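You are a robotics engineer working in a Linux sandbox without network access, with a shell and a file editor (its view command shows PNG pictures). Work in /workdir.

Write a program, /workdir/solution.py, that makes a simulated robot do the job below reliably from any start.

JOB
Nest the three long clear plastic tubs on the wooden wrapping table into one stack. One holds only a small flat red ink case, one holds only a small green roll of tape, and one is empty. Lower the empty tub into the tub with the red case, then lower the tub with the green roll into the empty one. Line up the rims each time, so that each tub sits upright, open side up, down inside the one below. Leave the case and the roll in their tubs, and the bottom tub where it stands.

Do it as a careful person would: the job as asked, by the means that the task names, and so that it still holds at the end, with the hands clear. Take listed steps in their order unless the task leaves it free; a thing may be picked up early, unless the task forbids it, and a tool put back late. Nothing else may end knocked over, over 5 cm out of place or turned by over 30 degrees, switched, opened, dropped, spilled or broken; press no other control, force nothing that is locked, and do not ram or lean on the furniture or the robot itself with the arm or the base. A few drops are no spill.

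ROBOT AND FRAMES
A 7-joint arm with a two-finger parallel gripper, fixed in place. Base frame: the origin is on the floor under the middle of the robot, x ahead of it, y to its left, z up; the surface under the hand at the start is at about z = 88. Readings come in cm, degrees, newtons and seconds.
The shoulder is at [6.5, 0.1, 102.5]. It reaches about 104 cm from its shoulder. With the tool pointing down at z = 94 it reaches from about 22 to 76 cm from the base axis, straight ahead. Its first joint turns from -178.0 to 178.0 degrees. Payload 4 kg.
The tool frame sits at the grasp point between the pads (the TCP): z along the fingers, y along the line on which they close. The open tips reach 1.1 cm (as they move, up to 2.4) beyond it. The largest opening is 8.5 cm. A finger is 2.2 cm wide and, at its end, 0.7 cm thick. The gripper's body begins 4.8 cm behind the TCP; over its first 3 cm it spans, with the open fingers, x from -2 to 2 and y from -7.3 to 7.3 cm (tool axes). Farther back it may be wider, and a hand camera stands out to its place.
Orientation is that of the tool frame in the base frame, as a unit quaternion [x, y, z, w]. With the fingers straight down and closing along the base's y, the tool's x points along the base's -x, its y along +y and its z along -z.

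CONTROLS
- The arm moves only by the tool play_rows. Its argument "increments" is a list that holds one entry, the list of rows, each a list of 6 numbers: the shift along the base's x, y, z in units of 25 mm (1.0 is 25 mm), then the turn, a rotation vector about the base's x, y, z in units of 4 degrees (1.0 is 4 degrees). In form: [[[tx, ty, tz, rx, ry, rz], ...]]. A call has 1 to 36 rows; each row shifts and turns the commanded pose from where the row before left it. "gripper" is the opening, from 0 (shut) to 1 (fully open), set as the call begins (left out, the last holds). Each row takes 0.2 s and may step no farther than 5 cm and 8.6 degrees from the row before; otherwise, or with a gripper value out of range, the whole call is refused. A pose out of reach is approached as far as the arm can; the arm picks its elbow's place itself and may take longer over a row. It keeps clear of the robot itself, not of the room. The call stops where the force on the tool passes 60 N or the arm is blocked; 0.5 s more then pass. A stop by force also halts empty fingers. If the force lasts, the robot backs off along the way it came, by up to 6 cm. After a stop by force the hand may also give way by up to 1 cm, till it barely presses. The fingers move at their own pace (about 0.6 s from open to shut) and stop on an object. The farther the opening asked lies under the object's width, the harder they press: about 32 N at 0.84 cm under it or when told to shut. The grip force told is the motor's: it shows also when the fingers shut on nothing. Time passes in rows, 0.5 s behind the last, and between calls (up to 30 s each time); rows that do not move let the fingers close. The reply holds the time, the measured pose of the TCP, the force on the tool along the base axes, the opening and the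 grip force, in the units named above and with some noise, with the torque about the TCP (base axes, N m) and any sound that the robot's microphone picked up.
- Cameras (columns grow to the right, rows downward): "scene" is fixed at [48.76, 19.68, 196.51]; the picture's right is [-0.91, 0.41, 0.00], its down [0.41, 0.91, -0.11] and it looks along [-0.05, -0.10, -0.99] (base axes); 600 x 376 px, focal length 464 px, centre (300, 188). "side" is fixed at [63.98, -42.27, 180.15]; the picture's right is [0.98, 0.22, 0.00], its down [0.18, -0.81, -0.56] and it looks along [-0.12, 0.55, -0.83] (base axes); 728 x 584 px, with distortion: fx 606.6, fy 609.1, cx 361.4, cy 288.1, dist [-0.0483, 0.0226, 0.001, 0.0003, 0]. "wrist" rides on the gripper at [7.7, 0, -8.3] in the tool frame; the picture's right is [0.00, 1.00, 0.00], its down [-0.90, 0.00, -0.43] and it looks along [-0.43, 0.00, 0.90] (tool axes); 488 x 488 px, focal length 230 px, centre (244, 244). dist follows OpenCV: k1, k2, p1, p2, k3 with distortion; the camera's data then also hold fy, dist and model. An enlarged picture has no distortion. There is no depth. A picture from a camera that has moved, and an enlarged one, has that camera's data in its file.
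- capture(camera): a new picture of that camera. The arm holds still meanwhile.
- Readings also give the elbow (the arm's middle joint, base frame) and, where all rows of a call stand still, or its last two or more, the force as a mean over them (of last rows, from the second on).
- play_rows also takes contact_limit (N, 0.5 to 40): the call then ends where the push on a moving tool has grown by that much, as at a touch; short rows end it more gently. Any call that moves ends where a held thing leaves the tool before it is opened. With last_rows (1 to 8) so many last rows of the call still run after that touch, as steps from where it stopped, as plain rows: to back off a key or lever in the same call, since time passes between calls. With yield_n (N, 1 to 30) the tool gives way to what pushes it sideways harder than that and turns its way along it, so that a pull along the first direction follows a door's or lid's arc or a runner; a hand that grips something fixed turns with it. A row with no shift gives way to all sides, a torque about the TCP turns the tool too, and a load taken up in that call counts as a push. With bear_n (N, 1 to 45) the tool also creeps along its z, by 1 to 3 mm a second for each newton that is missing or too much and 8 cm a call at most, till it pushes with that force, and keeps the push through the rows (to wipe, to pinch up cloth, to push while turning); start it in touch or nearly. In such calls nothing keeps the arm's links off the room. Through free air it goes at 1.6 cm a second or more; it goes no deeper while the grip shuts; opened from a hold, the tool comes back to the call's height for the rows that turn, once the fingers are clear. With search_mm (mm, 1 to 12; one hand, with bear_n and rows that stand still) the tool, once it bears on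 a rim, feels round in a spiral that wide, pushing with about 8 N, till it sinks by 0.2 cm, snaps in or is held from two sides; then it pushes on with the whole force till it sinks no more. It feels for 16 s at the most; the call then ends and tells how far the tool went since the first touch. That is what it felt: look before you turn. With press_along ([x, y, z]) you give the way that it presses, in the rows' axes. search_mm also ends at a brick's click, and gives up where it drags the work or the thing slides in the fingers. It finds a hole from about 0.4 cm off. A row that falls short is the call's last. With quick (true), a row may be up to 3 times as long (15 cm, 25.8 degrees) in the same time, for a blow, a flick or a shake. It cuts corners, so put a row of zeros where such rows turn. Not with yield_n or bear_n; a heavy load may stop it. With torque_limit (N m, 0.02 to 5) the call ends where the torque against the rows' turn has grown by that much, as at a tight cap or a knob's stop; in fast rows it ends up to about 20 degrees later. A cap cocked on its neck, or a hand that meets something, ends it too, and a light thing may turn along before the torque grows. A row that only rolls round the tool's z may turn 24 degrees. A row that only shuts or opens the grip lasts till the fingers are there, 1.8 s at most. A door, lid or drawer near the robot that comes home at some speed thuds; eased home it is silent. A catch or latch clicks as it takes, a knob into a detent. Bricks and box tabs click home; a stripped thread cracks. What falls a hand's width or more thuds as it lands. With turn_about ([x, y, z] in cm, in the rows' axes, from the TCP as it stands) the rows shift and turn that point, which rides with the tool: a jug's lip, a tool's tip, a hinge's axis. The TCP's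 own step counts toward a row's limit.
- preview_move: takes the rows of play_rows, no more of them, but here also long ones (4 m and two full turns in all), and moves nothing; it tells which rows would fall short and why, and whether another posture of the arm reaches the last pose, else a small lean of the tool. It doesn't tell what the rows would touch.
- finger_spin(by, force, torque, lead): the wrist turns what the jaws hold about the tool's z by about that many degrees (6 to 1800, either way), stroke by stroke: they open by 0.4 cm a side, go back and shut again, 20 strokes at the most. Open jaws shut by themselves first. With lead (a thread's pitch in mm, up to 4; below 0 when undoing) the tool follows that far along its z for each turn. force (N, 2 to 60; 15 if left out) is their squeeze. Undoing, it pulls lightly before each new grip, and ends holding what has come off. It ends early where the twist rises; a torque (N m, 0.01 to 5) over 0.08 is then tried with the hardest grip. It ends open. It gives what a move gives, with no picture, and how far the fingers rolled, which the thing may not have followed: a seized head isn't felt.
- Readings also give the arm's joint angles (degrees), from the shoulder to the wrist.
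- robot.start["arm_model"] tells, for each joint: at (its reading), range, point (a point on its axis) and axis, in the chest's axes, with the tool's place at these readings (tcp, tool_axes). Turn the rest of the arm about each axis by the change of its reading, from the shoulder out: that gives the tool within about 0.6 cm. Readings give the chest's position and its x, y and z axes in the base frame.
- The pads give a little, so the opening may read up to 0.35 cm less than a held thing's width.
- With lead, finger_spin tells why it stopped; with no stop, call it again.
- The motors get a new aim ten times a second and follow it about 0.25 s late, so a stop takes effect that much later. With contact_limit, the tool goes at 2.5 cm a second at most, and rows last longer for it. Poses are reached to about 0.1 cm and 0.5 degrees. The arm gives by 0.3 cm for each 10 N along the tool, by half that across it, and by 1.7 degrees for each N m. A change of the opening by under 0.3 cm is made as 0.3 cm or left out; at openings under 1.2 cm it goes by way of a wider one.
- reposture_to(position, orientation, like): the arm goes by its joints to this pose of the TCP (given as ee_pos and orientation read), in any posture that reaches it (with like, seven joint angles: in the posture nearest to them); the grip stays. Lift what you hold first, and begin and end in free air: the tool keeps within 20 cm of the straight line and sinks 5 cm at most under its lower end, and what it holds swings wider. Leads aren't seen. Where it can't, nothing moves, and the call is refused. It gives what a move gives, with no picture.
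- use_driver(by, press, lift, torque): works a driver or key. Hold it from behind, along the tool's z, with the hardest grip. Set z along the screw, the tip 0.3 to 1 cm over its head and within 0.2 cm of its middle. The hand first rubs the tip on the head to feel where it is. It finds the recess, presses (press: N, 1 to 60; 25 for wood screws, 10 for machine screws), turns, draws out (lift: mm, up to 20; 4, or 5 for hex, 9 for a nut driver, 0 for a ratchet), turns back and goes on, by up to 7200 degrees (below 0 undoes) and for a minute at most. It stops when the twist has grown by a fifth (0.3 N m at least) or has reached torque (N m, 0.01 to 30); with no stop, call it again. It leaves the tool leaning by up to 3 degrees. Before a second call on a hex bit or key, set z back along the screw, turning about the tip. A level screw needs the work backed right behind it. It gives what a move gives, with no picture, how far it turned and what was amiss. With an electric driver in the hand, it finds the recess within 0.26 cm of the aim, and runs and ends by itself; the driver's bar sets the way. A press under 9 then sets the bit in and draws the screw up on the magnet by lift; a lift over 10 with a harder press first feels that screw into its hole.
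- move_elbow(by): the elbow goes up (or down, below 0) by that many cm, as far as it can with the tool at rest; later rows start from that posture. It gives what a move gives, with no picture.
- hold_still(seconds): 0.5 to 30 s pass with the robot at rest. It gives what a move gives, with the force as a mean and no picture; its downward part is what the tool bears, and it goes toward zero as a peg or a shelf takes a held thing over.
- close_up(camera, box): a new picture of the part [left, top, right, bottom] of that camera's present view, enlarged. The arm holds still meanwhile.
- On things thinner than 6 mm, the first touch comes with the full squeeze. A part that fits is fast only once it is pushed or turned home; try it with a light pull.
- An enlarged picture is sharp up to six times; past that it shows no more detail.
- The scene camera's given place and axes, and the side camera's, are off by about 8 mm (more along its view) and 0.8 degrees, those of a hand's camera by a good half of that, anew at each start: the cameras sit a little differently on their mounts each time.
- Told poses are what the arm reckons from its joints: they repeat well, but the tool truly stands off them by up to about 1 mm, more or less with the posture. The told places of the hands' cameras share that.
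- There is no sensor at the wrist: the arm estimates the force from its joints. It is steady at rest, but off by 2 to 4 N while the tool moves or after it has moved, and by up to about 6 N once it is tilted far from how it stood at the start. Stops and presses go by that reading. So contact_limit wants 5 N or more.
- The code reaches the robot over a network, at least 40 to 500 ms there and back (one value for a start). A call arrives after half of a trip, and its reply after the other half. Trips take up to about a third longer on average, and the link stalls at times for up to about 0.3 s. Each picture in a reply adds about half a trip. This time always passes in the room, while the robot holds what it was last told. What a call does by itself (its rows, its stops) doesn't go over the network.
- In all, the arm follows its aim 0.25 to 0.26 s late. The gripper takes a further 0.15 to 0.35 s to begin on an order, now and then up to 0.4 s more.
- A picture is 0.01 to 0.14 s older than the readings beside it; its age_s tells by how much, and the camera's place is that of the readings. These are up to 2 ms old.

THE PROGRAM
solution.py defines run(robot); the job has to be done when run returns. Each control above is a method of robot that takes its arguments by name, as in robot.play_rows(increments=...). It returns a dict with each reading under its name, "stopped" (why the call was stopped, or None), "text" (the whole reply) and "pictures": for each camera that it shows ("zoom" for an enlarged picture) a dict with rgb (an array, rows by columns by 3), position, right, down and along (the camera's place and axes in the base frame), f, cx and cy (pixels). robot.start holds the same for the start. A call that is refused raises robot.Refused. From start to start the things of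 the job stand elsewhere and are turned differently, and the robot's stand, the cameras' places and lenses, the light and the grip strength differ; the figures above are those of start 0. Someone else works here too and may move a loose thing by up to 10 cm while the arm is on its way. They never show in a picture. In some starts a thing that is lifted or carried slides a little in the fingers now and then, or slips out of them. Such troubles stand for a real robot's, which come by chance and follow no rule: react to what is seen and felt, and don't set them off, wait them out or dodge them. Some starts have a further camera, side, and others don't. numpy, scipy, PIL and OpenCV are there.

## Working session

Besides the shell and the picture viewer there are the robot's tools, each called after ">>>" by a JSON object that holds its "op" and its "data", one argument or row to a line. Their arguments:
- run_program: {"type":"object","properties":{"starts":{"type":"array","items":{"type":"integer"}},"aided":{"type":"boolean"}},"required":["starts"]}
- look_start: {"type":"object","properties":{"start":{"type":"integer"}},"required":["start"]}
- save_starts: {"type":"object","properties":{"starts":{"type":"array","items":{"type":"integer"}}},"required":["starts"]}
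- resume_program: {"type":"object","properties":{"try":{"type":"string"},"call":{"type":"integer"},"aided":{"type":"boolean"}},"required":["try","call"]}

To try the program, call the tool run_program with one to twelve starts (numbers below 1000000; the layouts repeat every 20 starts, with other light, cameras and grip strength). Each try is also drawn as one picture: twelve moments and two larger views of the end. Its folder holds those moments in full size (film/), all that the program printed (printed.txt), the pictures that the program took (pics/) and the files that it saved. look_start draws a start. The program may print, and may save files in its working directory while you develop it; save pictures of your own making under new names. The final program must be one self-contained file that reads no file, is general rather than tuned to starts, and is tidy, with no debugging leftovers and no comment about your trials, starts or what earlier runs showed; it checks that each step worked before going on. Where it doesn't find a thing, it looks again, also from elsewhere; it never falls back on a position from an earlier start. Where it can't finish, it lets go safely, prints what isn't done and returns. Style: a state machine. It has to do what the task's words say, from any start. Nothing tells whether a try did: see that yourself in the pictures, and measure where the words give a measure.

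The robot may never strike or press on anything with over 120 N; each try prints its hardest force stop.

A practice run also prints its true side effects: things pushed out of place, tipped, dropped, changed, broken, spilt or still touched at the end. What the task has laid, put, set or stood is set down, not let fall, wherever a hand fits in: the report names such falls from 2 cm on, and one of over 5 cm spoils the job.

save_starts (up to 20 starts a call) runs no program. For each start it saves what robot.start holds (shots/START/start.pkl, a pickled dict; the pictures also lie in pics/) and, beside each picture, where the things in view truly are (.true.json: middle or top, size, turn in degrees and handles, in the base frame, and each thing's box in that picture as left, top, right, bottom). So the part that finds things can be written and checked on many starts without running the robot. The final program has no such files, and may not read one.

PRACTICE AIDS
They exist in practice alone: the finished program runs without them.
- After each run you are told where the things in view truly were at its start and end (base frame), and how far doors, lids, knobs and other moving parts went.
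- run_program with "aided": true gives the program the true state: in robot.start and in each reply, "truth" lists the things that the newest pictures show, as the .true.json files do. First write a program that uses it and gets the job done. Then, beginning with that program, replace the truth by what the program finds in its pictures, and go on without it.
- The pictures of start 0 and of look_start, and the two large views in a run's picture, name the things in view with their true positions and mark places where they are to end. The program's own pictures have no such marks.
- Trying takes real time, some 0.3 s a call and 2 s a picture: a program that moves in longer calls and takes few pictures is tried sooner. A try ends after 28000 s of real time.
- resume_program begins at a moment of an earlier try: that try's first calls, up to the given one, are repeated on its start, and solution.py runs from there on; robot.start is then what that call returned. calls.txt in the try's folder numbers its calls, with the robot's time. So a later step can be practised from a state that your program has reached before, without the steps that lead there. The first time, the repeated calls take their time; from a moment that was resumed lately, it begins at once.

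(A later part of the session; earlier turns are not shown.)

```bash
    rise = sign * sum(side * sample(view.milk, line + (side * np.maximum(step, 1) * normals + slide * along)[:, None])
                      for side in (1, -1) for slide in (-2, 0, 2)) / 3
    before, top, after = rise[:, :-2], rise[:, 1:-1], rise[:, 2:]
    peaks = (top >= before) & (top > after) & (top > 2.5)
    merit = peaks * np.sqrt(np.abs(top)) * (1 - 0.6 * (ticks[1:-1] / 12) ** 2)
    offsets = step * (ticks[1:-1] + (after - before) / np.maximum(4 * top - 2 * before - 2 * after, 1e-6))
    found = pixels + np.take_along_axis(offsets, merit.argmax(1)[:, None], 1) * normals
    keep = peaks.any(1)
    return Matches(view, body, points[keep], found[keep], normals[keep], scale[keep], len(points))


def misses(matches):
    """How far the model lies off each matched edge, in pixels, and how far it may."""
    model = matches.view.pixels(apply(matches.body.pose, matches.points))
    return ((model - matches.pixels) * matches.normals).sum(1), np.maximum(0.1 * matches.scale, 1)


def adjust(all_matches, unknowns, softness):
    """One robust Gauss-Newton step for the given bodies and mounts. Returns the uncertainty
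    that is left, one row for each."""
    slots = {unknown: slice(6 * i, 6 * i + 6) for i, unknown in enumerate(unknowns)}
    prior = np.concatenate([unknown.spread for unknown in unknowns]) ** -2.0
    normal = np.diag(prior)
    pull = prior * np.concatenate([unknown.change for unknown in unknowns])
    for matches in all_matches:
        view, body = matches.view, matches.body
        local = view.local(apply(body.pose, matches.points))
        inward = -(matches.normals * local[:, :2]).sum(1) / local[:, 2]
        slope = np.c_[matches.normals, inward] * view.focal / local[:, 2:]
        jacobian = np.zeros((len(local), len(prior)))
        if view.mount in slots:
            jacobian[:, slots[view.mount]] = -np.c_[slope, np.radians(np.cross(local, slope))]
        slope = slope @ view.pose[:3, :3].T @ body.pose[:3, :3]
        jacobian[:, slots[body]] = np.c_[slope, np.radians(np.cross(matches.points - body.pivot, slope))]
        miss, noise = misses(matches)
        weight = (2 * noise) ** -2.0 / (1 + (miss / (noise * softness)) ** 2)
        normal += jacobian.T @ (weight[:, None] * jacobian)
        pull += jacobian.T @ (weight * miss)
    covariance = np.linalg.inv(normal)
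    for unknown in unknowns:
        unknown.change = unknown.change - covariance[slots[unknown]] @ pull
    return np.sqrt(np.diag(covariance)).reshape(-1, 6)


def support(all_matches):
    """How many of the model's points lie on an edge, and which share of those in view that is."""
    hits = sum(int((np.abs(miss) < noise).sum()) for miss, noise in map(misses, all_matches))
    return hits, hits / max(1, sum(matches.shown for matches in all_matches))


Fit = namedtuple("Fit", "pose hits share doubt matches")


def fit(views, body, reaches=(0.9, 0.6, 0.4, 0.3)):
    """Pull a body onto the edges in the views."""
    for reach in reaches:
        all_matches = [match(view, body, reach) for view in views]
        adjust(all_matches, [body], 4 * reach)
        doubt = adjust(all_matches, [body], 4 * reach)[0]
    return Fit(body.pose, *support(all_matches), doubt, all_matches)


def locate(views, count, guess, reach=12, spread=ON_TABLE, share=0.6):
    """The fit of a stack of so many tubs that stands near the guess, or None."""
    coarse, fine = stack_outlines(count, 2.0), stack_outlines(count)
    fits = [fit(views, Body(fine, pose, spread)) for view in views
            for _, pose in propose(view, coarse, guess, reach, np.arange(-24, 25, 2.0))]
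    sound = [f for f in fits if f.hits >= 30 and f.share >= share and f.doubt[:2].max() < 0.3]
    return max(sound, key=lambda f: f.hits, default=None)


def locate_held(views, tool, grip):
    """The fit of the tub in the hand, which may have slid down and swung in the fingers, or None."""
    fits = []
    for slide, pitch in itertools.product(np.arange(0, 4, 0.8), (0, -5, 5)):
        body = Body(TOP_OUTLINES, tool @ inverse(grip), IN_HAND, pivot=grip[:3, 3])
        body.change[:] = 0, -np.sign(grip[1, 3]) * slide * TAPER / HEIGHT, -slide, 0, pitch, 0
        result = fit(views, body, (0.6, 0.4, 0.3))
        fits.append((result.hits - 0.5 * ((body.change / body.spread) ** 2).sum(), result))
    best = max(fits, key=lambda entry: entry[0])[1]
    return best if best.hits >= 30 and max(best.share, support(best.matches[:1])[1]) >= 0.35 else None


def contents(view, tub, cell=0.2):
    """What a tub on the table holds: 'red', 'green' or 'empty'; None if the view doesn't tell."""
    x, y = np.meshgrid(np.arange(-13, 13, cell), np.arange(-6, 6, cell))
    pixels = view.pixels(apply(tub, np.dstack([x, y, np.full_like(x, 1.5 - HEIGHT)])))
    shown = sample(view.usable, pixels) > 0.99
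    if shown.mean() < 0.5:
        return None
    hue, saturation, value = cv2.cvtColor(sample(view.rgb, pixels) / 255, cv2.COLOR_RGB2HSV)[shown].T
    hue = wrap(hue - np.median(hue))
    red = ((-50 < hue) & (hue < -13) & (saturation > 0.3) & (value > 0.2)).sum() * cell ** 2
    green = ((30 < hue) & (hue < 130) & (saturation > 0.2) & (value > 0.15)).sum() * cell ** 2
    if max(red, green) > 3:
        return "red" if red > green else "green"
    return "empty" if shown.mean() > 0.85 else None


def tool_pose(reading):
    return frame(Rotation.from_quat(reading["orientation"]).as_matrix(), reading["ee_pos"])


class Eyes:
    """The robot's cameras. All pictures are taken as close-ups, which have no distortion."""

    def __init__(self, robot):
        self.robot = robot
        self.first = {name: View(picture, Mount(0.45 if name == "wrist" else 0.8), False)
                      for name, picture in robot.start["pictures"].items()}
        self.mounts = {name: view.mount for name, view in self.first.items()}
        self.camera_in_tool = inverse(tool_pose(robot.start)) @ self.first["wrist"].told

    def take(self, name, points=None):
        """A view of the given points, or of all that the camera sees; None if they are out of it."""
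        size = np.array(self.first[name].milk.shape[::-1], float)
        low, high = np.zeros(2), size
        if points is not None:
            pixels = self.first[name].pixels(points)
            margin = 0.08 * np.ptp(pixels, axis=0).max() + 4
            low, high = np.maximum(pixels.min(0) - margin, 0), np.minimum(pixels.max(0) + margin, size)
        if (high - low).min() < 20:
            return None
        reply = self.robot.close_up(camera=name, box=[*low.tolist(), *high.tolist()])
        return View(reply["pictures"]["zoom"], self.mounts[name], name == "wrist")

    def wrist(self):
        return self.take("wrist")

    def fixed(self, tubs=(), calibrated=False):
        """Views from the cameras that don't move, enlarged round the given tubs."""
        points = np.vstack([apply(tub, CORNERS) for tub in tubs]) if len(tubs) else None
        views = [self.take(name, points) for name, mount in self.mounts.items()
                 if name != "wrist" and (mount.calibrated or not calibrated)]
        return [view for view in views if view]

    def calibrate(self, views, tubs):
        """Fit the tubs and the cameras' mounts together. Returns the tubs' poses, or None if the
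        views don't agree."""
        mounts = list(self.mounts.values())
        bodies = {role: Body(stack_outlines(1), pose, ON_TABLE) for role, pose in tubs.items()}
        sightings = []
        for view, body in itertools.product(views, bodies.values()):
            alone = locate([view], 1, body.guess, 5, UNCALIBRATED)
            if alone and alone.hits >= 60:
                sightings.append(alone.matches[0]._replace(body=body))
        for softness in (30, 10, 3, 1.5):
            adjust(sightings, [*bodies.values(), *mounts], softness)
        for reach in (0.4, 0.3, 0.3):
            sightings = [match(s.view, s.body, reach) for s in sightings]
            adjust(sightings, [*bodies.values(), *mounts], 1.2)

        agreeing = [s for s in sightings if support([s])[1] >= 0.55]
        by_wrist = Counter(s.body for s in agreeing if s.view.mount is self.mounts["wrist"])
        if len(agreeing) < 0.8 * len(sightings) or by_wrist[bodies["red"]] < 3:
            for mount in mounts:
                mount.change = np.zeros(6)
            return None
        for sighting in agreeing:
            sighting.view.mount.calibrated = True
        return {role: body.pose for role, body in bodies.items()}

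    def viewpoints(self, tub, twist, lowest, distance_off):
        """Tool poses from which the wrist camera looks into a tub, the best first."""
        wrist, ranked = self.first["wrist"], []
        for lean, extra in itertools.product(range(0, 51, 10), (0, -20, 20)):
            rotation = turn(UP, bearing_of(tub)) @ turn(Y, -lean) @ turn(UP, twist + extra) @ DOWN
            camera = frame(rotation) @ self.camera_in_tool
            position = tub[:3, 3] - distance_off * camera[:3, :3] @ (0, -0.24, 0.97) - camera[:3, 3]
            radius = np.linalg.norm(position[:2])
            position[:2] *= np.clip(radius, *LOOK_RADII) / radius
            position[2] = max(position[2], lowest)
            tool = frame(rotation, position)
            local = apply(inverse(tool @ self.camera_in_tool) @ tub, TOP_OUTLINES[0].points)
            column, row = (wrist.focal * local[:, :2] / np.maximum(local[:, 2:], 1) / wrist.centre).T
            shown = ((np.abs(column) < 1) & (row > -1) & (row < 0.2)).mean()
            ranked.append((lean / 100 + abs(extra) / 100 - shown, tool))
        return [tool for _, tool in sorted(ranked, key=lambda entry: entry[0])]


E
cat > c_motion.py <<'E'
# -------------------------------------------------------------------------------- motion

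LOOK_RADII = (38, 56)   # the hand stays this far from the base while it only looks
GRIP_DEPTH = 2.0        # the grasp point under the rim; deeper, a fingertip would meet the rim below
CARRY_GAP = 6.0         # the held tub's floor over the stack while it is carried
AIM_GAP = 1.5           # ... while it is lined up
ENTRY_GAP = -2.5        # ... once it has entered
OPEN, ASTRIDE, EASED, SHUT = 1.0, 0.45, 0.3, 0.0

# Points on the outside of the hand, in the tool frame, with the fingers astride a wall.
HAND = np.array([(sx * x, sy * y, z) for sx in (1, -1) for sy in (1, -1)
                 for x, y, z in ((1.1, 2.5, 2.4), (1.1, 2.5, 0), (2, 3.5, -2), (2, 5, -4.8), (2, 7, -7.8))]
                + [(x, sy * y, z) for sy in (1, 0, -1) for x, y, z in ((10, 2.5, -6.5), (-9, 4.5, -13))])

# One way to carry a tub: which ends of source and stack point ahead, which long wall is held,
# how far the fingers point along it, and how far the tub leans outward at the top of the lift.
Way = namedtuple("Way", "source_flip stack_flip side pitch lean")


def grip_of(way):
    """The tool in the tub's frame as it pinches the middle of a long wall."""
    slant = math.degrees(math.atan2(TAPER, HEIGHT))
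    across = HALF_W - WALL / 2 - GRIP_DEPTH * TAPER / HEIGHT
    return frame(turn(X, -way.side * slant) @ turn(Y, -way.pitch) @ DOWN, (0, way.side * across, -GRIP_DEPTH))


def flipped(pose, flip):
    """A tub's frame with x pointing away from the robot, then turned by flip."""
    return pose @ frame(turn(UP, flip + 180 * (abs(twist_of(pose)) > 90)))


def ranked_ways(source, mouth, others):
    """The ways to carry a tub to the stack's mouth that keep the hand off the others, best first."""
    ranked = []
    for way in itertools.product((0, 180), (0, 180), (1, -1), (30, 20, 10, 0), (0, 8, 16)):
        way = Way(*way)
        start, end = flipped(source, way.source_flip), flipped(mouth, way.stack_flip)
        twists = abs(twist_of(start)), abs(twist_of(end))
        spin = abs(wrap(yaw_of(end) - yaw_of(start)))
        room = min(clearance(apply(start @ grip_of(way), HAND), other) for other in others)
        if room > 0.3 and spin < 165 and max(twists) < 150:
            cost = spin / 30 + sum(twists) / 60 - way.pitch / 10 + way.lean / 2 + 2 * max(0, 3 - room)
            ranked.append((cost, way))
    return [way for _, way in sorted(ranked)]


def over(mouth, gap):
    """The pose of a tub that is lined up with the stack, its floor so far over the mouth."""
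    return raised(mouth, HEIGHT + gap)


def lifted(source, mouth, lean):
    """The pose of a tub that is lifted from its place to the height for carrying."""
    axis = turn(UP, bearing_of(source)) @ Y
    pose = frame(turn(axis, -lean) @ turn(UP, yaw_of(source)), source[:3, 3])
    return raised(pose, mouth[2, 3] + CARRY_GAP - underside(pose))


def glide(start, end):
    """Poses along the straight way between two poses."""
    shift, spin = difference(start, end)
    count = int(max(np.linalg.norm(shift) / 8, np.linalg.norm(spin) / 25)) + 1
    return [blend(start, end, (i + 1) / count) for i in range(count)]


def arc(start, end, lowest):
    """Tool poses that rise to a safe height and swing round the base, without winding up the wrist."""
    start = raised(start, max(0, lowest - start[2, 3]))
    polar = [np.array([np.linalg.norm(p[:2, 3]), bearing_of(p), twist_of(p), p[2, 3]]) for p in (start, end)]
    unturned = [frame(turn(UP, -yaw_of(p)) @ p[:3, :3]) for p in (start, end)]
    poses = [start]
    for share in (0.25, 0.5, 0.75, 1):
        radius, bearing, twist, z = polar[0] + share * (polar[1] - polar[0])
        place = upright(*(turn(UP, bearing) @ (radius, 0, z)), bearing + twist)
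        poses.append(place @ blend(*unturned, share))
    return poses


class Arm:
    """The arm and its gripper."""

    def __init__(self, robot):
        self.robot, self.reading = robot, robot.start

    @property
    def pose(self):
        return tool_pose(self.reading)

    @property
    def pinches_wall(self):
        return 0.2 < self.reading["grip_width"] < 1.0

    def rows(self, poses, step, angle):
        rows = []
        for a, b in zip([self.pose, *poses], poses):
            shift, spin = difference(a, b)
            count = int(max(np.linalg.norm(shift) / step, np.linalg.norm(spin) / angle)) + 1
            rows += [(np.r_[shift / 2.5, spin / 4] / count).tolist()] * count
        return rows

    def can_follow(self, poses):
        try:
            return "would fall short" not in self.robot.preview_move(increments=[self.rows(poses, 100, 100)])
        except self.robot.Refused:
            return False

    def move(self, poses, step=3.0, angle=7.0, **options):
        """Follow the poses. True if the last one is reached with no stop."""
        rows = self.rows(poses, step, angle)
        for first in range(0, len(rows), 36):
            self.reading = self.robot.play_rows(increments=[rows[first:first + 36]], **options)
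            if self.reading["stopped"] or "out of reach" in self.reading["text"]:
                break
        shift, spin = difference(self.pose, poses[-1])
        return not self.reading["stopped"] and np.linalg.norm(shift) < 0.7 and np.linalg.norm(spin) < 2.5

    def carry(self, poses):
        return self.move(poses, step=2.0, angle=5.0)

    def feel(self, poses, force):
        """Follow the poses slowly, ending at a touch."""
        return self.move(poses, step=0.5, angle=2.0, contact_limit=force)

    def set_fingers(self, opening):
        self.reading = self.robot.play_rows(increments=[[[0.0] * 6]], gripper=opening)

    def unwind(self, lowest):
        """Rise, and take a posture with the elbow up and the wrist in the middle of its range."""
        self.move([raised(self.pose, max(0, lowest - self.pose[2, 3]))])
        bearing = bearing_of(self.pose)
        rotation = turn(UP, bearing) @ turn(Y, -10) @ DOWN
        try:
            self.reading = self.robot.reposture_to(
                position=(turn(UP, bearing) @ (50, 0, lowest)).tolist(),
                orientation=Rotation.from_matrix(rotation).as_quat().tolist(),
                like=[bearing, 10, 0, 70, 0, 90, 0])
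        except self.robot.Refused:
            self.move(arc(self.pose, frame(rotation, turn(UP, bearing) @ (50, 0, lowest)), lowest))


E
cat > d_job.py <<'E'
# ------------------------------------------------------------------------- state machine

class Job:
    """Each state is a method that does one step, checks it and returns the next state."""

    def __init__(self, robot):
        self.robot, self.arm, self.eyes = robot, Arm(robot), Eyes(robot)
        self.tubs = {}                      # where each tub stands, by what it holds
        self.todo = ["empty", "green"]      # the tubs that have yet to be nested, in order
        self.tries = Counter()              # how often each step was begun for the present tub
        self.failed_ways = set()
        self.way = None
        self.grip = None                    # the tool in the frame of the held tub, if one is held
        self.trouble = "it took too many steps"

    def run(self):
        state = self.prepare
        for _ in range(200):
            try:
                state = state()
            except self.robot.Refused as refusal:
                state = self.fail(f"the robot refused a call ({refusal})")
            if state is None:
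                break
        self.finish()

    # What is known

    @property
    def count(self):
        """How many tubs the stack has."""
        return 3 - len(self.todo)

    @property
    def source(self):
        return flipped(self.tubs[self.todo[0]], self.way.source_flip if self.way else 0)

    @property
    def mouth(self):
        """The rim of the stack's top tub."""
        base = flipped(self.tubs["red"], self.way.stack_flip if self.way else 0)
        return raised(base, (self.count - 1) * NEST)

    @property
    def held(self):
        return self.arm.pose @ inverse(self.grip)

    @property
    def slide(self):
        """How far the held tub has slid down in the fingers."""
        return self.grip[2, 3] + GRIP_DEPTH

    @property
    def safe_z(self):
        """The height at which the empty hand clears all tubs."""
        return RIM_Z + (self.count - 1) * NEST + 12

    # Helpers

    def worn_out(self, step, limit):
        self.tries[step] += 1
        return self.tries[step] > limit

    def fail(self, trouble):
        self.trouble = trouble

    def look_at(self, tub, twist=0, distance_off=24):
        """Bring the wrist camera over a tub and return its view."""
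        lowest = max(self.safe_z, tub[2, 3] + distance_off - 12)
        for tool in self.eyes.viewpoints(tub, twist, lowest, distance_off):
            route = arc(self.arm.pose, tool, self.safe_z)
            if self.arm.can_follow(route):
                self.arm.move(route)
                break
        else:
            self.arm.unwind(lowest)
        return self.eyes.wrist()

    def hints(self, views, around, reach):
        """The places in the views where a single tub seems to stand, the likeliest first."""
        proposals = [proposal for view in views
                     for proposal in propose(view, stack_outlines(1, 2.0), around, reach, ALL_YAWS, 4, 0.3)]
        return [pose for _, pose in sorted(proposals, key=lambda proposal: -proposal[0])]

    def measure_held(self):
        """Look how the tub lies in the hand. Returns the views, or None if it isn't seen there."""
        views = [self.eyes.wrist(), *self.eyes.fixed([self.held], calibrated=True)]
        found = locate_held(views, self.arm.pose, grip_of(self.way))
        if not found:
            return None
        self.grip = inverse(found.pose) @ self.arm.pose
        return views

    def measure_stack(self, views):
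        """Look where the stack stands now. True if it is seen."""
        guess = self.tubs["red"]
        found = locate(views[:1], self.count, guess) or locate(views, self.count, guess, share=0.45)
        if found:
            self.tubs["red"] = found.pose
        return bool(found)

    def let_go(self):
        """Ease the fingers off the wall and draw them out upward."""
        self.grip = None
        self.arm.set_fingers(EASED)
        self.arm.move([raised(self.arm.pose, 8)], step=1.5)
        self.arm.set_fingers(OPEN)

    # States

    def prepare(self):
        self.arm.set_fingers(OPEN)
        self.arm.unwind(self.safe_z + 7)
        return self.survey

    def survey(self):
        """Find the three tubs and tell them apart by what they hold."""
        self.tubs = {}
        for bearing, twist in ((None, 0), (0, 0), (35, 30), (70, 0), (-35, -30), (20, -60), (50, 60)):
            if bearing is not None:
                self.look_at(upright(*(turn(UP, bearing) @ (55, 0, RIM_Z)), 0), twist, 34)
            visited = []
            for hint in self.hints([*self.eyes.fixed(), self.eyes.wrist()], upright(25, 0, RIM_Z, 0), 75):
                if any(distance(hint, pose) < 12 for pose in [*visited, *self.tubs.values()]):
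                    continue
                visited.append(hint)
                view = self.look_at(hint, twist)
                found = locate([view], 1, hint, spread=UNCALIBRATED, share=0.7)
                role = contents(view, found.pose) if found and found.hits >= 70 else None
                if role:
                    self.tubs[role] = upright(*found.pose[:2, 3], RIM_Z, yaw_of(found.pose))
                if len(self.tubs) == 3:
                    return self.calibrate
        return self.fail("the three tubs weren't found")

    def calibrate(self):
        """Look at the bottom tub from three sides, to learn how the cameras sit."""
        if self.worn_out("calibrate", 4):
            return self.fail("the cameras' views don't agree")
        views = []
        for twist in (-70, 0, 70):
            views.append(self.look_at(self.tubs["red"], twist))
            if twist:
                views += self.eyes.fixed(list(self.tubs.values()))
        tubs = self.eyes.calibrate(views, self.tubs)
        if not tubs:
            return self.survey
        self.tubs = tubs
        return self.find_source

    def find_source(self):
        """Look where the next tub stands now."""
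        role = self.todo[0]
        if self.worn_out("find", 10):
            return self.fail(f"the {role} tub couldn't be picked up and set in")
        self.way = None
        found = locate([self.look_at(self.source)], 1, self.source)
        if not found:
            return self.search
        self.tubs[role] = found.pose
        return self.plan

    def search(self):
        """The next tub isn't where it was: look for it all round, from several sides."""
        role = self.todo[0]
        others = [self.tubs[other] for other in ("red", *self.todo[1:])]
        last = upright(*self.tubs[role][:2, 3], RIM_Z, 0)
        for twist in (0, -60, 60):
            views = [self.look_at(last, twist, 34), *self.eyes.fixed()]
            for hint in self.hints(views, last, 45):
                if all(distance(hint, other) > 12 for other in others):
                    view = self.look_at(hint)
                    found = locate([view], 1, hint, share=0.7)
                    if found and contents(view, found.pose) in (role, "empty"):
                        self.tubs[role] = found.pose
                        return self.plan
        return self.fail(f"the {role} tub wasn't found standing on the table")

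    def plan(self):
        """Choose a grip with which the arm can go the whole way."""
        others = [self.mouth, *(self.tubs[other] for other in self.todo[1:])]
        for _ in range(2):
            for self.way in ranked_ways(self.tubs[self.todo[0]], self.mouth, others):
                if self.way in self.failed_ways:
                    continue
                grip, source, mouth = grip_of(self.way), self.source, self.mouth
                top = lifted(source, mouth, self.way.lean)
                tub_poses = [source, raised(source, 4), top, raised(top, 1.5),
                             *glide(top, over(mouth, CARRY_GAP + 2)), raised(mouth, NEST)]
                route = arc(self.arm.pose, self.ready_pose(), self.safe_z) + [tub @ grip for tub in tub_poses]
                if self.arm.can_follow(route):
                    return self.approach
            self.failed_ways.clear()
            self.arm.unwind(self.safe_z + 5)
        return self.fail(f"the arm can't carry the {self.todo[0]} tub from where it stands")

    def ready_pose(self):
        tool = self.source @ grip_of(self.way)
        return raised(tool, max(12, self.safe_z - tool[2, 3]))

    def approach(self):
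        """Come down astride the wall in stages, and see at each that the tub is still there."""
        role, grip = self.todo[0], grip_of(self.way)
        arrived = self.arm.move(arc(self.arm.pose, self.ready_pose(), self.safe_z), gripper=ASTRIDE)
        for next_height, tolerance in ((6.5, 2.5), (0, 1.0), (None, 0.9)):
            found = locate([self.eyes.wrist()], 1, self.source)
            still_there = found and mismatch(found.pose, self.source) < tolerance
            if found and (next_height is not None or not still_there):
                self.tubs[role] = found.pose
            if still_there and not arrived:
                self.failed_ways.add(self.way)
            if not (still_there and arrived):
                self.arm.move([raised(self.arm.pose, max(0, self.safe_z - self.arm.pose[2, 3]))], step=1.5)
                self.arm.set_fingers(OPEN)
                return self.find_source
            if next_height is not None:
                goal = [raised(self.source @ grip, next_height)]
                arrived = self.arm.move(goal) if next_height else self.arm.feel(goal, 10)
        return self.grasp

    def grasp(self):
        self.arm.set_fingers(SHUT)
        if not self.arm.pinches_wall:
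            self.let_go()
            return self.find_source
        self.grip = grip_of(self.way)
        return self.lift

    def lift(self):
        """Lift a little, then to the height for carrying; take a new hold if the tub slides far."""
        for goal, most_slide in ((raised(self.source, 4), 1.3), (lifted(self.source, self.mouth, self.way.lean), 2.2)):
            arrived = self.arm.carry([goal @ self.grip])
            if not self.arm.pinches_wall:
                return self.lost
            if not arrived:
                self.failed_ways.add(self.way)
                return self.put_back
            if not self.measure_held():
                return self.put_back
            if self.slide > most_slide and not self.worn_out("regrip", 3):
                return self.put_back
        return self.carry

    def carry(self):
        top = raised(self.held, max(0, self.mouth[2, 3] + CARRY_GAP - 1 - underside(self.held)))
        arrived = self.arm.carry([tub @ self.grip for tub in (top, *glide(top, over(self.mouth, CARRY_GAP)))])
        if not self.arm.pinches_wall:
            return self.lost
        if not arrived:
            self.failed_ways.add(self.way)
            return self.put_back
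        self.tries["align"] = 0
        return self.align

    def align(self):
        """Measure the held tub and the stack, and line them up just over the mouth."""
        if not self.arm.pinches_wall:
            return self.lost
        views = self.measure_held()
        if not views or self.worn_out("align", 10):
            return self.put_back
        if not self.measure_stack(views):
            if self.worn_out("stack hidden", 2):
                return self.put_back
            self.arm.carry([over(self.mouth, CARRY_GAP) @ frame(position=(-4, 0, 0)) @ self.grip])
            return self.align
        error = mismatch(self.held, over(self.mouth, 0))
        gap = underside(self.held) - self.mouth[2, 3]
        if error < 0.5 and gap < AIM_GAP + 1:
            return self.enter
        if error > 2.5:
            self.arm.carry([tub @ self.grip for tub in (raised(self.held, max(0, 4 - gap)), over(self.mouth, 4))])
        else:
            self.arm.feel([over(self.mouth, max(gap, AIM_GAP)) @ self.grip, over(self.mouth, AIM_GAP) @ self.grip], 7)
        return self.align

    def enter(self):
        """Lower the tub's floor into the mouth, and see that it went in."""
        gap = min(underside(self.held) - self.mouth[2, 3], AIM_GAP)
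        free = self.arm.feel([over(self.mouth, height) @ self.grip for height in (max(gap, 0.5), ENTRY_GAP)], 7)
        if not self.arm.pinches_wall:
            return self.lost
        views = self.measure_held()
        if free and views and self.measure_stack(views) and mismatch(self.held, over(self.mouth, 0)) < 1.3:
            return self.seat
        return self.withdraw

    def seat(self):
        """Lower the tub till the one below bears it."""
        seat = raised(self.mouth, NEST)
        touched = not self.arm.feel([raised(seat, -1.0) @ self.grip], 7)
        if not self.arm.pinches_wall:
            return self.lost
        if touched and self.held[2, 3] < seat[2, 3] + 0.5:
            return self.release
        if self.measure_held() and self.held[2, 3] < seat[2, 3] + 0.7 and tilt_of(self.held) < 3:
            return self.release
        return self.withdraw

    def withdraw(self):
        """The tub didn't go home: lift it out of the mouth to line it up again."""
        self.arm.carry([raised(self.arm.pose, max(0, self.mouth[2, 3] + 4 - underside(self.held)))])
        return self.put_back if self.worn_out("withdraw", 4) else self.align

    def release(self):
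        self.let_go()
        return self.verify

    def verify(self):
        """See that the tub sits upright, down inside the one below."""
        for twist in (0, 50):
            view = self.look_at(raised(self.mouth, NEST), twist)
            stack = locate([view], self.count + 1, self.tubs["red"])
            if not stack:
                continue
            seat = raised(stack.pose, self.count * NEST)
            top = fit([view], Body(TOP_OUTLINES[:1], seat, LOOSE), (0.5, 0.4, 0.3))
            if top.share > 0.6 and abs(top.pose[2, 3] - seat[2, 3]) < 0.8 and tilt_of(top.pose) < 3:
                self.tubs["red"] = stack.pose
                self.todo.pop(0)
                self.tries.clear()
                self.failed_ways.clear()
                return self.find_source if self.todo else None
        return self.search

    def put_back(self):
        """Set the held tub down where it stood, to take it afresh."""
        if not self.arm.pinches_wall:
            return self.lost
        self.set_down()
        return self.find_stack

    def set_down(self):
        if distance(self.held, self.source) > 3:
            top = raised(self.held, max(0, self.mouth[2, 3] + 4 - underside(self.held)))
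            route = [top, *glide(top, lifted(self.source, self.mouth, self.way.lean))]
            self.arm.carry([tub @ self.grip for tub in route])
        if self.arm.pinches_wall:
            self.arm.feel([raised(self.source, height) @ self.grip
                           for height in (np.clip(underside(self.held) - TABLE_Z, 1, 6), -1.5)], 7)
        self.let_go()

    def find_stack(self):
        """Look where the stack stands now."""
        for twist in (0, 50, -50):
            if self.measure_stack([self.look_at(self.mouth, twist, 28), *self.eyes.fixed([self.mouth])]):
                return self.find_source
        return self.fail("the stack wasn't found again")

    def lost(self):
        """The tub has slipped out of the fingers: look for it under the hand."""
        place = upright(*self.held[:2, 3], RIM_Z, yaw_of(self.held))
        self.let_go()
        self.tubs[self.todo[0]] = place
        return self.verify if distance(place, self.mouth) < 8 else self.find_source

    def finish(self):
        """Leave the hand empty and clear, and tell what isn't done."""
        try:
            if self.grip is not None:
                self.set_down()
            self.arm.move([raised(self.arm.pose, max(0, self.safe_z - self.arm.pose[2, 3]))], gripper=OPEN)
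        except self.robot.Refused as refusal:
            print(f"The hand couldn't be cleared: {refusal}")
        if self.todo:
            print(f"Not nested: the {' and the '.join(self.todo)} tub, as {self.trouble}.")
        else:
            print("The three tubs are nested.")


def run(robot):
    Job(robot).run()
E
cat > ../dev/trace.py <<'E'


# ---- development wrapper (not part of the final file)
import pickle as _pk, time as _tm
_LOG=open('log.txt','w')
def _log(*a): _LOG.write(' '.join(map(str,a))+'\n'); _LOG.flush()
_TH={}; _N=[0]; _REC=[]
_NM={'felt tote':'empty','scrap tote':'red','lace tote':'green','paper tape roll':'roll'}
class _Proxy:
    def __init__(s,r): s._r=r; s.start=r.start; s.Refused=r.Refused; s._note(r.start); s.st=None
    def _note(s,r):
        for t in r.get('truth',[]):
            if 'centre' in t and t['name'] in _NM: _TH[_NM[t['name']]]=t
    def __getattr__(s,n):
        f=getattr(s._r,n)
        def g(**k):
            _N[0]+=1
            try: r=f(**k)
            except s.Refused as e: _log('  ',_N[0],n,'REFUSED',e); raise
            s._note(r)
            if n=='preview_move':
                if 'would fall short' in r: _log('  ',_N[0],'preview',r['text'][:140])
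            elif 'ee_pos' in r:
                _log('  ',_N[0],n[:4],r['time'],r['ee_pos'],'F',r['contact_force'],'w',r['grip_width'],[round(x) for x in r['joint angles']],r['stopped'] or '',[x for x in r['text'].split('\n') if 'reach' in x or 'heard' in x] or '')
            st={k:(t['centre'],t['yaw'],t['tilt']) for k,t in _TH.items()}
            if st!=s.st: _log('        truth',{k:v for k,v in st.items() if not s.st or s.st.get(k)!=v})
            s.st=st
            return r
        return g
def _err(pose):
    if not _TH: return ''
    k,t=min(((k,t) for k,t in _TH.items() if k!='roll'),key=lambda kt:np.linalg.norm(kt[1]['centre']-apply(pose,-6.5*UP)))
    return f"{k} err {(apply(inverse(pose),np.array(t['centre']))+6.5*UP).round(2)} {(t['yaw']-yaw_of(pose)+90)%180-90:.1f} tilt {tilt_of(pose):.1f}/{t['tilt']}"
def _spy(name):
    f=globals()[name]
    def g(*a,**k):
        r=f(*a,**k)
        if isinstance(r,Fit): _log('     ',name,len(a[0]),r.pose[:3,3].round(1),round(yaw_of(r.pose),1),r.hits,round(r.share,2),[round(support([m])[1],2) for m in r.matches] if len(r.matches)>1 else '',r.matches[0].body.change.round(1) if name=='locate_held' else '',_err(r.pose))
        else: _log('     ',name,r if not isinstance(r,np.ndarray) else r[:3,3].round(1))
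        return r
    globals()[name]=g
for _n in ('locate','locate_held','contents'): _spy(_n)
def _state(name):
    f=getattr(Job,name)
    def g(self):
        _log('STATE',name,self.way if name=='approach' else ''); return f(self)
    setattr(Job,name,g)
for _n in 'prepare survey calibrate find_source search plan approach grasp lift carry align enter seat withdraw release verify put_back find_stack lost finish'.split()+[n for n in ('inspect_mishap',) if hasattr(Job,n)]: _state(_n)
def run(robot):
    t=_tm.process_time(); j=Job(_Proxy(robot)); j.run(); _log('END',j.todo,j.trouble if j.todo else '',{k:m.change.round(2).tolist() for k,m in j.eyes.mounts.items()},'cpu',round(_tm.process_time()-t,1))
E
cat > ../dev/build.sh <<'E'
#!/bin/bash
cd /workdir; cat src/[a-d]_*.py > src/final.py
if [ "$1" = final ]; then cp src/final.py solution.py; else cat src/final.py dev/trace.py > solution.py; fi
python3 -m py_compile solution.py && rm -rf __pycache__ && wc -l solution.py
E
chmod +x ../dev/build.sh; ../dev/build.sh
```

```text
1044 solution.py
```

>>> {"op": "run_program", "data": {
  "starts": [6],
  "aided": true
}}

```text
start 6: the program ran to its end; ended at 119 s after 107 calls; force stops 0; side effects: none; picture: runs/012_start6/film.png
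truly, at the start (base frame, cm): felt tote middle [56.9, -1.8, 94.5], turned -99.0 degrees; scrap tote top [39.6, 18.4, 88.5], turned -135.0 degrees; lace tote middle [21.9, 36.1, 94.5], turned -135.0 degrees; felt tote top [56.9, -1.8, 88.5], turned -99.0 degrees; scrap tote middle [39.6, 18.4, 94.5], turned -135.0 degrees; ink case middle [39.6, 18.4, 89.4], turned -135.0 degrees; hand vacuum power button middle [79.6, 10.2, 103.2], slid to -0.0 (shut 0.0, open 0.2); hearts drawer middle [75.0, 33.9, 104.9], slid to -0.0 (shut 0.0, open 10.5); dust cloth middle [66.2, 35.3, 88.1], its own corners [[82.1, 35.1, 88.1], [67.1, 50.9, 88.1], [51.1, 35.8, 88.1], [66.1, 20.0, 88.1]], 100% lying open; hand vacuum middle [85.3, 4.5, 95.6], turned 135.0 degrees; paper tape roll middle [21.9, 36.1, 89.3], turned -135.0 degrees
truly, at the end (base frame, cm): felt tote middle [39.4, 18.2, 100.0], turned -135.0 degrees; scrap tote top [39.4, 18.2, 88.5], turned -135.0 degrees; lace tote middle [39.3, 18.2, 105.4], turned -135.0 degrees; felt tote top [39.4, 18.2, 93.9], turned -135.0 degrees; paper tape roll middle [39.4, 18.2, 100.2], turned -135.0 degrees; scrap tote middle [39.4, 18.2, 94.5], turned -135.0 degrees; ribbon reel middle [55.1, 42.8, 146.4], turned -50.0 degrees; ink case middle [39.4, 18.2, 89.4], turned -135.0 degrees; ribbon reel middle [63.7, 36.7, 147.0], turned -48.0 degrees; ribbon reel middle [68.9, 29.1, 146.4], turned -44.0 degrees; ribbon reel middle [49.5, 51.6, 145.9], turned -50.0 degrees; ribbon reel middle [41.3, 56.4, 146.4], turned -43.0 degrees
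truly, parts that move: hand vacuum power button slides from 0 (shut) to 2 (open) mm: -0 at the start, -0 to -0 on the way, -0 at the end; hearts drawer slides from 0 (shut) to 105 (open) mm: -0 at the start, -0 to -0 on the way, -0 at the end; pegs drawer slides from 0 (shut) to 105 (open) mm: 0 at the start, 0 to 0 on the way, 0 at the end; leaves drawer slides from 0 (shut) to 105 (open) mm: 0 at the start, 0 to 0 on the way, 0 at the end; letters drawer slides from 0 (shut) to 105 (open) mm: 0 at the start, 0 to 0 on the way, 0 at the end; googly eyes drawer slides from 0 (shut) to 105 (open) mm: 0 at the start, 0 to 0 on the way, 0 at the end; brads drawer slides from 0 (shut) to 105 (open) mm: 0 at the start, 0 to 0 on the way, 0 at the end; spare keys drawer slides from 0 (shut) to 105 (open) mm: 0 at the start, 0 to 0 on the way, 0 at the end
The three tubs are nested.
```

```bash
cd /workdir; cat runs/012_start6/log.txt | cut -c1-210
```

```text
STATE prepare 
   1 play 1.3 [45.23, 8.56, 110.67] F [-0.1, 0.1, -0.1] w 8.52 [-31, 22, -65, 80, 20, 90, 148]  
        truth {'empty': ([56.9, -1.8, 94.5], -99.0, 0), 'green': ([21.9, 36.1, 94.5], -135.0, 0), 'red': ([39.6, 18.4, 94.5], -135.0, 0), 'roll': ([21.9, 36.1, 89.3], -135.0, 0)}
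   2 play 2.7 [45.18, 8.48, 120.06] F [-1.9, -0.4, 0.0] w 8.52 [-25, 22, -64, 62, 21, 107, 149]  
   3 repo 11.0 [49.18, 9.22, 120.01] F [-2.8, 3.3, 1.4] w 8.52 [13, 11, 1, 66, 0, 93, -1]  
STATE survey 
   8 play 15.6 [53.94, -1.59, 116.16] F [-2.2, 1.7, -0.4] w 8.52 [1, 24, 6, 55, -3, 101, 3]  
      locate 1 [ 57.5  -1.6 101.3] 80.9 162 0.96   empty err [-0.31  0.48 -0.33] 0.1 tilt 0.3/0
      contents empty
   11 play 20.6 [20.69, 33.89, 116.2] F [-2.4, -0.3, -0.7] w 8.52 [48, 9, -23, 76, 4, 95, -12]  
      locate 1 [ 21.9  36.7 101.4] 45.0 131 0.97   green err [-0.41 -0.48 -0.37] -0.0 tilt 0.3/0
      contents green
   14 play 23.3 [37.23, 17.44, 116.22] F [-0.8, 1.6, -0.1] w 8.52 [24, 6, -5, 79, 0, 95, -4]  
      locate 1 [ 40.   18.9 101.3] 45.0 146 0.99   red err [-0.59 -0.09 -0.35] -0.0 tilt 0.3/0
      contents red
STATE calibrate 
   17 play 26.8 [37.82, 20.98, 116.13] F [-1.8, -1.0, 0.1] w 8.52 [32, 9, -1, 75, 0, 96, -78]  
   22 play 30.6 [37.32, 17.6, 116.23] F [-0.9, 2.6, -1.0] w 8.52 [24, 6, -6, 78, 1, 95, -4]  
   25 play 34.2 [40.38, 15.85, 116.18] F [-0.4, 1.9, -0.5] w 8.52 [16, 10, -11, 75, 2, 96, 68]  
      locate None
      locate 1 [ 22.5  35.8 101.5] 45.1 85 1.0   green err [-0.26  0.6  -0.55] -0.1 tilt 0.4/0
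      locate 1 [ 40.1  18.1 101.4] 45.0 164 0.98   red err [-0.22  0.54 -0.38] -0.0 tilt 0.3/0
      locate 1 [ 56.9  -1.8 100.6] 80.4 168 1.0   empty err [-0.01 -0.03  0.36] 0.6 tilt 0.2/0
      locate 1 [ 22.6  36.  101.9] 44.5 87 0.64   green err [-0.45  0.48 -0.95] 0.5 tilt 0.7/0
      locate 1 [ 39.7  18.6 100.8] 44.5 108 0.78   red err [-0.25 -0.08  0.19] 0.5 tilt 0.3/0
      locate None
      locate 1 [ 22.1  36.4 100.8] 44.8 106 0.86   green err [-0.41 -0.01  0.25] 0.2 tilt 0.5/0
      locate 1 [ 39.8  18.5 100.6] 44.6 119 0.91   red err [-0.24  0.08  0.36] 0.4 tilt 0.1/0
      locate 1 [ 56.8  -1.1 101.4] 80.8 44 0.88   empty err [-0.68 -0.1  -0.45] 0.2 tilt 0.9/0
      locate 1 [ 22.3  36.5 101.5] 44.9 64 0.98   green err [-0.6  -0.06 -0.54] 0.1 tilt 0.3/0
      locate 1 [ 40.   18.8 101.4] 45.0 143 0.98   red err [-0.56 -0.08 -0.35] 0.0 tilt 0.3/0
      locate 1 [ 56.5  -1.2 101.4] 80.7 66 0.84   empty err [-0.5  -0.47 -0.39] 0.3 tilt 0.5/0
      locate None
      locate 1 [ 39.2  19.  101.4] 45.1 154 1.0   red err [-0.16 -0.7  -0.39] -0.1 tilt 0.3/0
      locate 1 [ 56.9  -1.8 100.6] 80.4 168 1.0   empty err [-0.01 -0.03  0.38] 0.6 tilt 0.2/0
      locate 1 [ 22.4  36.3 101.2] 44.1 103 0.75   green err [-0.49  0.14 -0.2 ] 0.9 tilt 0.5/0
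      locate 1 [ 39.6  18.6 100.7] 44.4 112 0.81   red err [-0.18 -0.12  0.35] 0.6 tilt 0.3/0
      locate 1 [ 56.9  -1.8 100.7] 80.8 88 0.67   empty err [-0.08  0.06  0.29] 0.2 tilt 0.4/0
      locate 1 [ 22.1  36.5 100.9] 44.8 112 0.91   green err [-0.44 -0.08  0.13] 0.2 tilt 0.7/0
      locate 1 [ 39.8  18.5 100.6] 44.6 122 0.93   red err [-0.24  0.08  0.36] 0.4 tilt 0.1/0
STATE find_source 
   30 play 39.5 [53.78, -1.8, 116.12] F [0.1, 0.4, -1.4] w 8.52 [5, 24, 14, 55, -6, 102, 4]  
      locate 1 [ 56.8  -1.8 101. ] 80.8 162 0.96   empty err [ 0.02 -0.12  0.  ] 0.2 tilt 0.0/0
STATE plan 
   32 preview would fall short: row 8, 9 (row 8: joint 6 at its end (1 is at the shoulder); short by 3.0 cm and 0.0 degrees; another posture of the arm re
STATE approach Way(source_flip=0, stack_flip=0, side=1, pitch=30, lean=0)
   34 play 44.8 [48.77, -0.47, 112.99] F [-0.4, 1.8, 1.6] w 3.84 [-18, 13, 6, 84, -32, 86, 109]  
      locate 1 [ 56.6  -2.  101. ] 80.8 95 0.95   empty err [ 0.24 -0.22  0.01] 0.2 tilt 0.0/0
   36 play 46.3 [48.72, -0.71, 105.47] F [-1.0, 2.8, -0.1] w 3.84 [-19, 16, 5, 95, -33, 75, 116]  
      locate 1 [ 56.7  -2.  101. ] 80.8 92 0.95   empty err [ 0.24 -0.2   0.01] 0.2 tilt 0.0/0
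   38 play 49.8 [48.67, -0.75, 98.92] F [-1.1, 0.1, 0.9] w 3.84 [-17, 20, 7, 102, -35, 67, 123]  
      locate 1 [ 56.6  -2.  101. ] 80.8 51 1.0   empty err [ 0.25 -0.22  0.01] 0.2 tilt 0.0/0
STATE grasp 
   40 play 51.2 [48.71, -0.76, 98.97] F [-0.7, -0.2, 1.5] w 0.41 [-17, 20, 7, 102, -35, 67, 122]  
        truth {'empty': ([56.8, -1.8, 94.5], -99.0, 0)}
STATE lift 
   41 play 52.4 [48.68, -0.68, 103.0] F [-2.2, 0.9, -3.5] w 0.41 [-18, 17, 7, 98, -34, 72, 119]  
        truth {'empty': ([56.8, -1.7, 98.6], -99.0, 1)}
        truth {'empty': ([56.8, -1.7, 98.5], -99.0, 1)}
      locate_held 3 [ 56.7  -1.9 105. ] 80.8 522 0.66 [0.7, 0.68, 0.63] [ 0.1 -0.  -0.1 -0.3 -0.5 -0. ] empty err [ 0.1  -0.08  0.04] 0.2 tilt 0.7/1
   45 play 55.5 [48.69, -0.82, 118.0] F [-2.6, -0.1, -2.0] w 0.41 [-17, 13, 7, 75, -31, 95, 104]  
        truth {'empty': ([56.8, -1.9, 113.6], -99.0, 0)}
        truth {'empty': ([56.7, -1.9, 113.6], -99.0, 0)}
      locate_held 3 [ 56.6  -1.9 120.1] 80.5 472 0.6 [0.58, 0.64, 0.56] [ 0.2  0.   0.  -0.4 -0.5 -0. ] empty err [ 0.06 -0.01  0.03] 0.5 tilt 0.5/0
STATE carry 
   49 play 60.2 [33.7, 24.0, 118.03] F [0.9, 0.7, -3.5] w 0.41 [-7, -17, -32, 100, -16, 65, 23]  
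        truth {'empty': ([39.6, 18.4, 113.5], -135.0, 0)}
STATE align 
      locate_held 3 [ 39.6  18.5 120. ] 45.1 480 0.61 [0.57, 0.57, 0.66] [ 0.3 -0.   0.  -0.2 -0.3  0. ] empty err [-0.05 -0.09 -0.02] -0.1 tilt 0.3/0
      locate 1 [ 39.3  18.4 101. ] 44.7 84 0.88   red err [ 0.25 -0.19 -0.  ] 0.3 tilt 0.0/0
   53 play 63.6 [33.45, 23.89, 113.39] F [-2.0, 3.5, -2.7] w 0.41 [-6, -18, -34, 109, -16, 57, 23]  
        truth {'empty': ([39.3, 18.2, 108.9], -135.0, 0)}
STATE align 
        truth {'empty': ([39.4, 18.2, 108.9], -135.0, 0)}
      locate_held 3 [ 39.3  18.3 115.4] 44.6 508 0.65 [0.55, 0.66, 0.65] [ 0.3 -0.   0.1 -0.3 -0.3 -0.1] empty err [-0.01 -0.15 -0.04] 0.4 tilt 0.3/0
      locate 1 [ 39.3  18.4 101. ] 44.8 87 0.94   red err [ 0.24 -0.17  0.  ] 0.2 tilt 0.0/0
STATE enter 
   57 play 66.8 [33.4, 23.9, 109.47] F [-0.7, 3.2, -1.9] w 0.41 [-6, -17, -35, 116, -16, 49, 23]  
        truth {'empty': ([39.3, 18.2, 105.0], -135.0, 0)}
      locate_held 3 [ 39.3  18.3 111.5] 44.6 503 0.64 [0.57, 0.65, 0.65] [ 0.3 -0.   0.1 -0.2 -0.4 -0.1] empty err [-0.07 -0.12 -0.04] 0.4 tilt 0.1/0
      locate 1 [ 39.3  18.4 101. ] 44.8 86 0.95   red err [ 0.23 -0.18  0.  ] 0.2 tilt 0.0/0
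STATE seat 
   61 play 70.8 [33.45, 23.93, 104.46] F [-1.3, 1.8, 0.3] w 0.41 [-6, -14, -39, 123, -15, 38, 22] stopped in row 13: the force on the tool changed by as much as was asked; the commanded pose now lies on the row
        truth {'empty': ([39.4, 18.3, 100.0], -135.0, 0), 'red': ([39.4, 18.3, 94.5], -135.0, 0)}
STATE release 
   62 play 72.0 [33.5, 23.87, 104.48] F [-1.0, 3.0, 1.5] w 2.59 [-6, -14, -38, 123, -15, 38, 22]  
   63 play 73.8 [33.46, 23.86, 112.45] F [-1.8, 1.8, 0.3] w 2.59 [-5, -17, -33, 111, -15, 54, 22]  
   64 play 75.4 [33.47, 23.86, 112.45] F [-0.9, 3.1, -0.8] w 8.47 [-4, -18, -32, 111, -16, 54, 23]  
STATE verify 
   66 play 77.9 [36.6, 17.04, 121.55] F [-0.2, 2.1, -2.4] w 8.47 [-6, 10, -44, 67, 7, 106, -11]  
      locate 1 [ 39.3  18.3 101. ] 44.9 200 0.92   red err [ 0.04 -0.08  0.  ] 0.1 tilt 0.0/0
STATE find_source 
   69 play 80.7 [20.42, 33.61, 118.38] F [0.5, 0.7, -1.3] w 8.47 [24, 14, -59, 71, 13, 101, -21]  
      locate 1 [ 21.8  36.1 101. ] 44.8 138 0.97   green err [ 0.08 -0.1  -0.  ] 0.2 tilt 0.0/0
STATE plan 
   71 preview would fall short: row 9, 10, 11, 12, 13, 14 (row 9: the arm would meet the robot's body; short by 0.6 cm and 0.0 degrees; another posture of
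STATE approach Way(source_flip=0, stack_flip=0, side=1, pitch=20, lean=0)
   73 play 83.6 [16.14, 41.92, 118.47] F [-2.8, 2.5, 0.8] w 3.79 [46, 13, -56, 76, 30, 89, -53]  
      locate 1 [ 21.6  36.1 101. ] 44.9 105 0.99   green err [ 0.23 -0.19  0.  ] 0.1 tilt 0.0/0
   75 play 85.4 [15.86, 41.76, 105.46] F [-0.7, 0.1, 0.3] w 3.79 [46, 15, -55, 98, 34, 68, -64]  
      locate 1 [ 21.6  36.  101. ] 44.8 78 0.93   green err [ 0.24 -0.16  0.  ] 0.2 tilt 0.0/0
   77 play 88.9 [16.0, 41.77, 99.05] F [-1.7, 0.5, 0.7] w 3.79 [49, 19, -51, 106, 40, 59, -72]  
      locate 1 [ 21.6  36.1 101. ] 44.9 52 1.0   green err [ 0.21 -0.15  0.  ] 0.1 tilt 0.0/0
STATE grasp 
   79 play 90.5 [15.99, 41.77, 99.03] F [-0.6, 0.3, 1.5] w 0.41 [49, 19, -51, 106, 40, 59, -72]  
STATE lift 
   80 play 91.5 [15.92, 41.72, 102.96] F [-2.3, 1.0, -4.3] w 0.41 [47, 16, -53, 102, 36, 64, -67]  
        truth {'green': ([21.8, 36.0, 98.4], -135.0, 0), 'roll': ([21.8, 36.0, 93.2], -135.0, 0)}
        truth {'green': ([21.8, 36.0, 98.5], -135.0, 0), 'roll': ([21.8, 36.0, 93.3], -135.0, 0)}
      locate_held 3 [ 21.8  36.1 105. ] 44.6 527 0.71 [0.67, 0.75, 0.68] [ 0.3 -0.   0.  -0.5 -0.1 -0.1] green err [-0.12 -0.1  -0.02] 0.4 tilt 0.2/0
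   84 play 95.0 [15.72, 41.58, 123.49] F [-3.1, 3.1, -2.5] w 0.41 [50, 13, -55, 66, 31, 98, -51]  
        truth {'green': ([21.6, 35.8, 119.0], -135.0, 0), 'roll': ([21.6, 35.8, 113.8], -135.0, 0)}
      locate_held 3 [ 21.6  36.  125.5] 44.5 528 0.7 [0.72, 0.8, 0.6] [ 0.3 -0.   0.  -0.3 -0.1 -0.2] green err [-0.18 -0.14 -0.05] 0.5 tilt 0.4/0
STATE carry 
   88 play 99.7 [33.3, 23.85, 123.29] F [-1.9, 1.7, -2.5] w 0.41 [13, -6, -26, 81, 0, 85, 7]  
        truth {'green': ([39.2, 18.2, 118.8], -135.0, 0), 'roll': ([39.1, 18.2, 113.6], -135.0, 0)}
STATE align 
        truth {'green': ([39.1, 18.2, 118.8], -135.0, 0)}
      locate_held 3 [ 39.1  18.3 125.4] 45.1 499 0.66 [0.89, 0.64, 0.65] [ 0.2  0.1  0.1 -0.2 -0.1 -0.1] green err [-0.1  -0.09 -0.08] -0.1 tilt 0.1/0
      locate 1 [ 39.2  18.3 101. ] 44.9 135 0.8   red err [ 0.13 -0.14  0.  ] 0.1 tilt 0.0/0
   92 play 103.1 [33.43, 23.89, 118.84] F [-0.6, 2.6, -0.1] w 0.41 [13, -8, -26, 90, -1, 76, 7]  
        truth {'green': ([39.3, 18.2, 114.3], -135.0, 0), 'roll': ([39.3, 18.2, 109.1], -135.0, 0)}
STATE align 
        truth {'green': ([39.3, 18.2, 114.4], -135.0, 0), 'roll': ([39.3, 18.2, 109.2], -135.0, 0)}
      locate_held 3 [ 39.3  18.3 120.9] 45.3 517 0.68 [0.75, 0.71, 0.65] [ 0.2  0.   0.1 -0.3  0.1 -0.1] green err [-0.08 -0.11 -0.03] -0.3 tilt 0.0/0
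      locate 1 [ 39.2  18.3 101. ] 44.8 141 0.83   red err [ 0.18 -0.16  0.  ] 0.2 tilt 0.0/0
STATE enter 
   96 play 106.5 [33.29, 23.88, 114.82] F [-1.8, -1.1, -2.7] w 0.41 [13, -8, -26, 98, -1, 69, 7]  
        truth {'green': ([39.1, 18.2, 110.2], -135.0, 0), 'roll': ([39.1, 18.2, 105.0], -135.0, 0)}
        truth {'green': ([39.1, 18.2, 110.3], -135.0, 0), 'roll': ([39.1, 18.2, 105.1], -135.0, 0)}
      locate_held 3 [ 39.1  18.3 116.9] 44.8 523 0.69 [0.75, 0.72, 0.65] [ 0.2 -0.   0.1 -0.2 -0.  -0.1] green err [-0.06 -0.08 -0.06] 0.2 tilt 0.4/0
      locate 1 [ 39.2  18.3 101. ] 44.9 135 0.86   red err [ 0.17 -0.12 -0.  ] 0.1 tilt 0.0/0
STATE seat 
   100 play 110.4 [33.43, 23.88, 109.88] F [-2.1, 2.6, -1.8] w 0.41 [14, -8, -27, 106, 0, 60, 6] stopped in row 13: the force on the tool changed by as much as was asked; the commanded pose now lies on the row'
        truth {'empty': ([39.4, 18.2, 100.0], -135.0, 0), 'green': ([39.3, 18.2, 105.4], -135.0, 0), 'red': ([39.4, 18.2, 94.5], -135.0, 0), 'roll': ([39.4, 18.2, 100.2], -135.0, 0)}
STATE release 
   101 play 111.7 [33.43, 23.87, 110.02] F [-1.7, 2.1, 0.2] w 2.59 [14, -8, -26, 106, 0, 60, 6]  
   102 play 113.5 [33.46, 23.76, 117.93] F [-0.4, 2.2, -2.0] w 2.59 [13, -8, -25, 92, -1, 75, 7]  
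   103 play 114.9 [33.44, 23.78, 117.93] F [-0.5, 2.7, -1.7] w 8.52 [13, -8, -25, 92, -1, 75, 7]  
STATE verify 
   105 play 117.4 [36.54, 17.03, 126.98] F [-1.9, 1.4, -0.2] w 8.52 [12, 11, -23, 54, 5, 117, -8]  
      locate 1 [ 39.3  18.2 101. ] 45.0 271 0.89   red err [ 0.05 -0.12 -0.  ] -0.0 tilt 0.0/0
STATE finish 
   107 play 118.5 [36.53, 17.06, 126.96] F [-1.8, 1.5, -0.4] w 8.52 [12, 11, -23, 54, 5, 117, -8]  
END []  {'scene': [0.4, -0.07, -0.17, 0.06, -0.26, -0.17], 'wrist': [0.12, 0.55, 0.65, 0.32, 0.15, 0.3], 'side': [0.16, -0.24, -0.23, 0.02, 0.07, -0.19]} cpu 6.0
```

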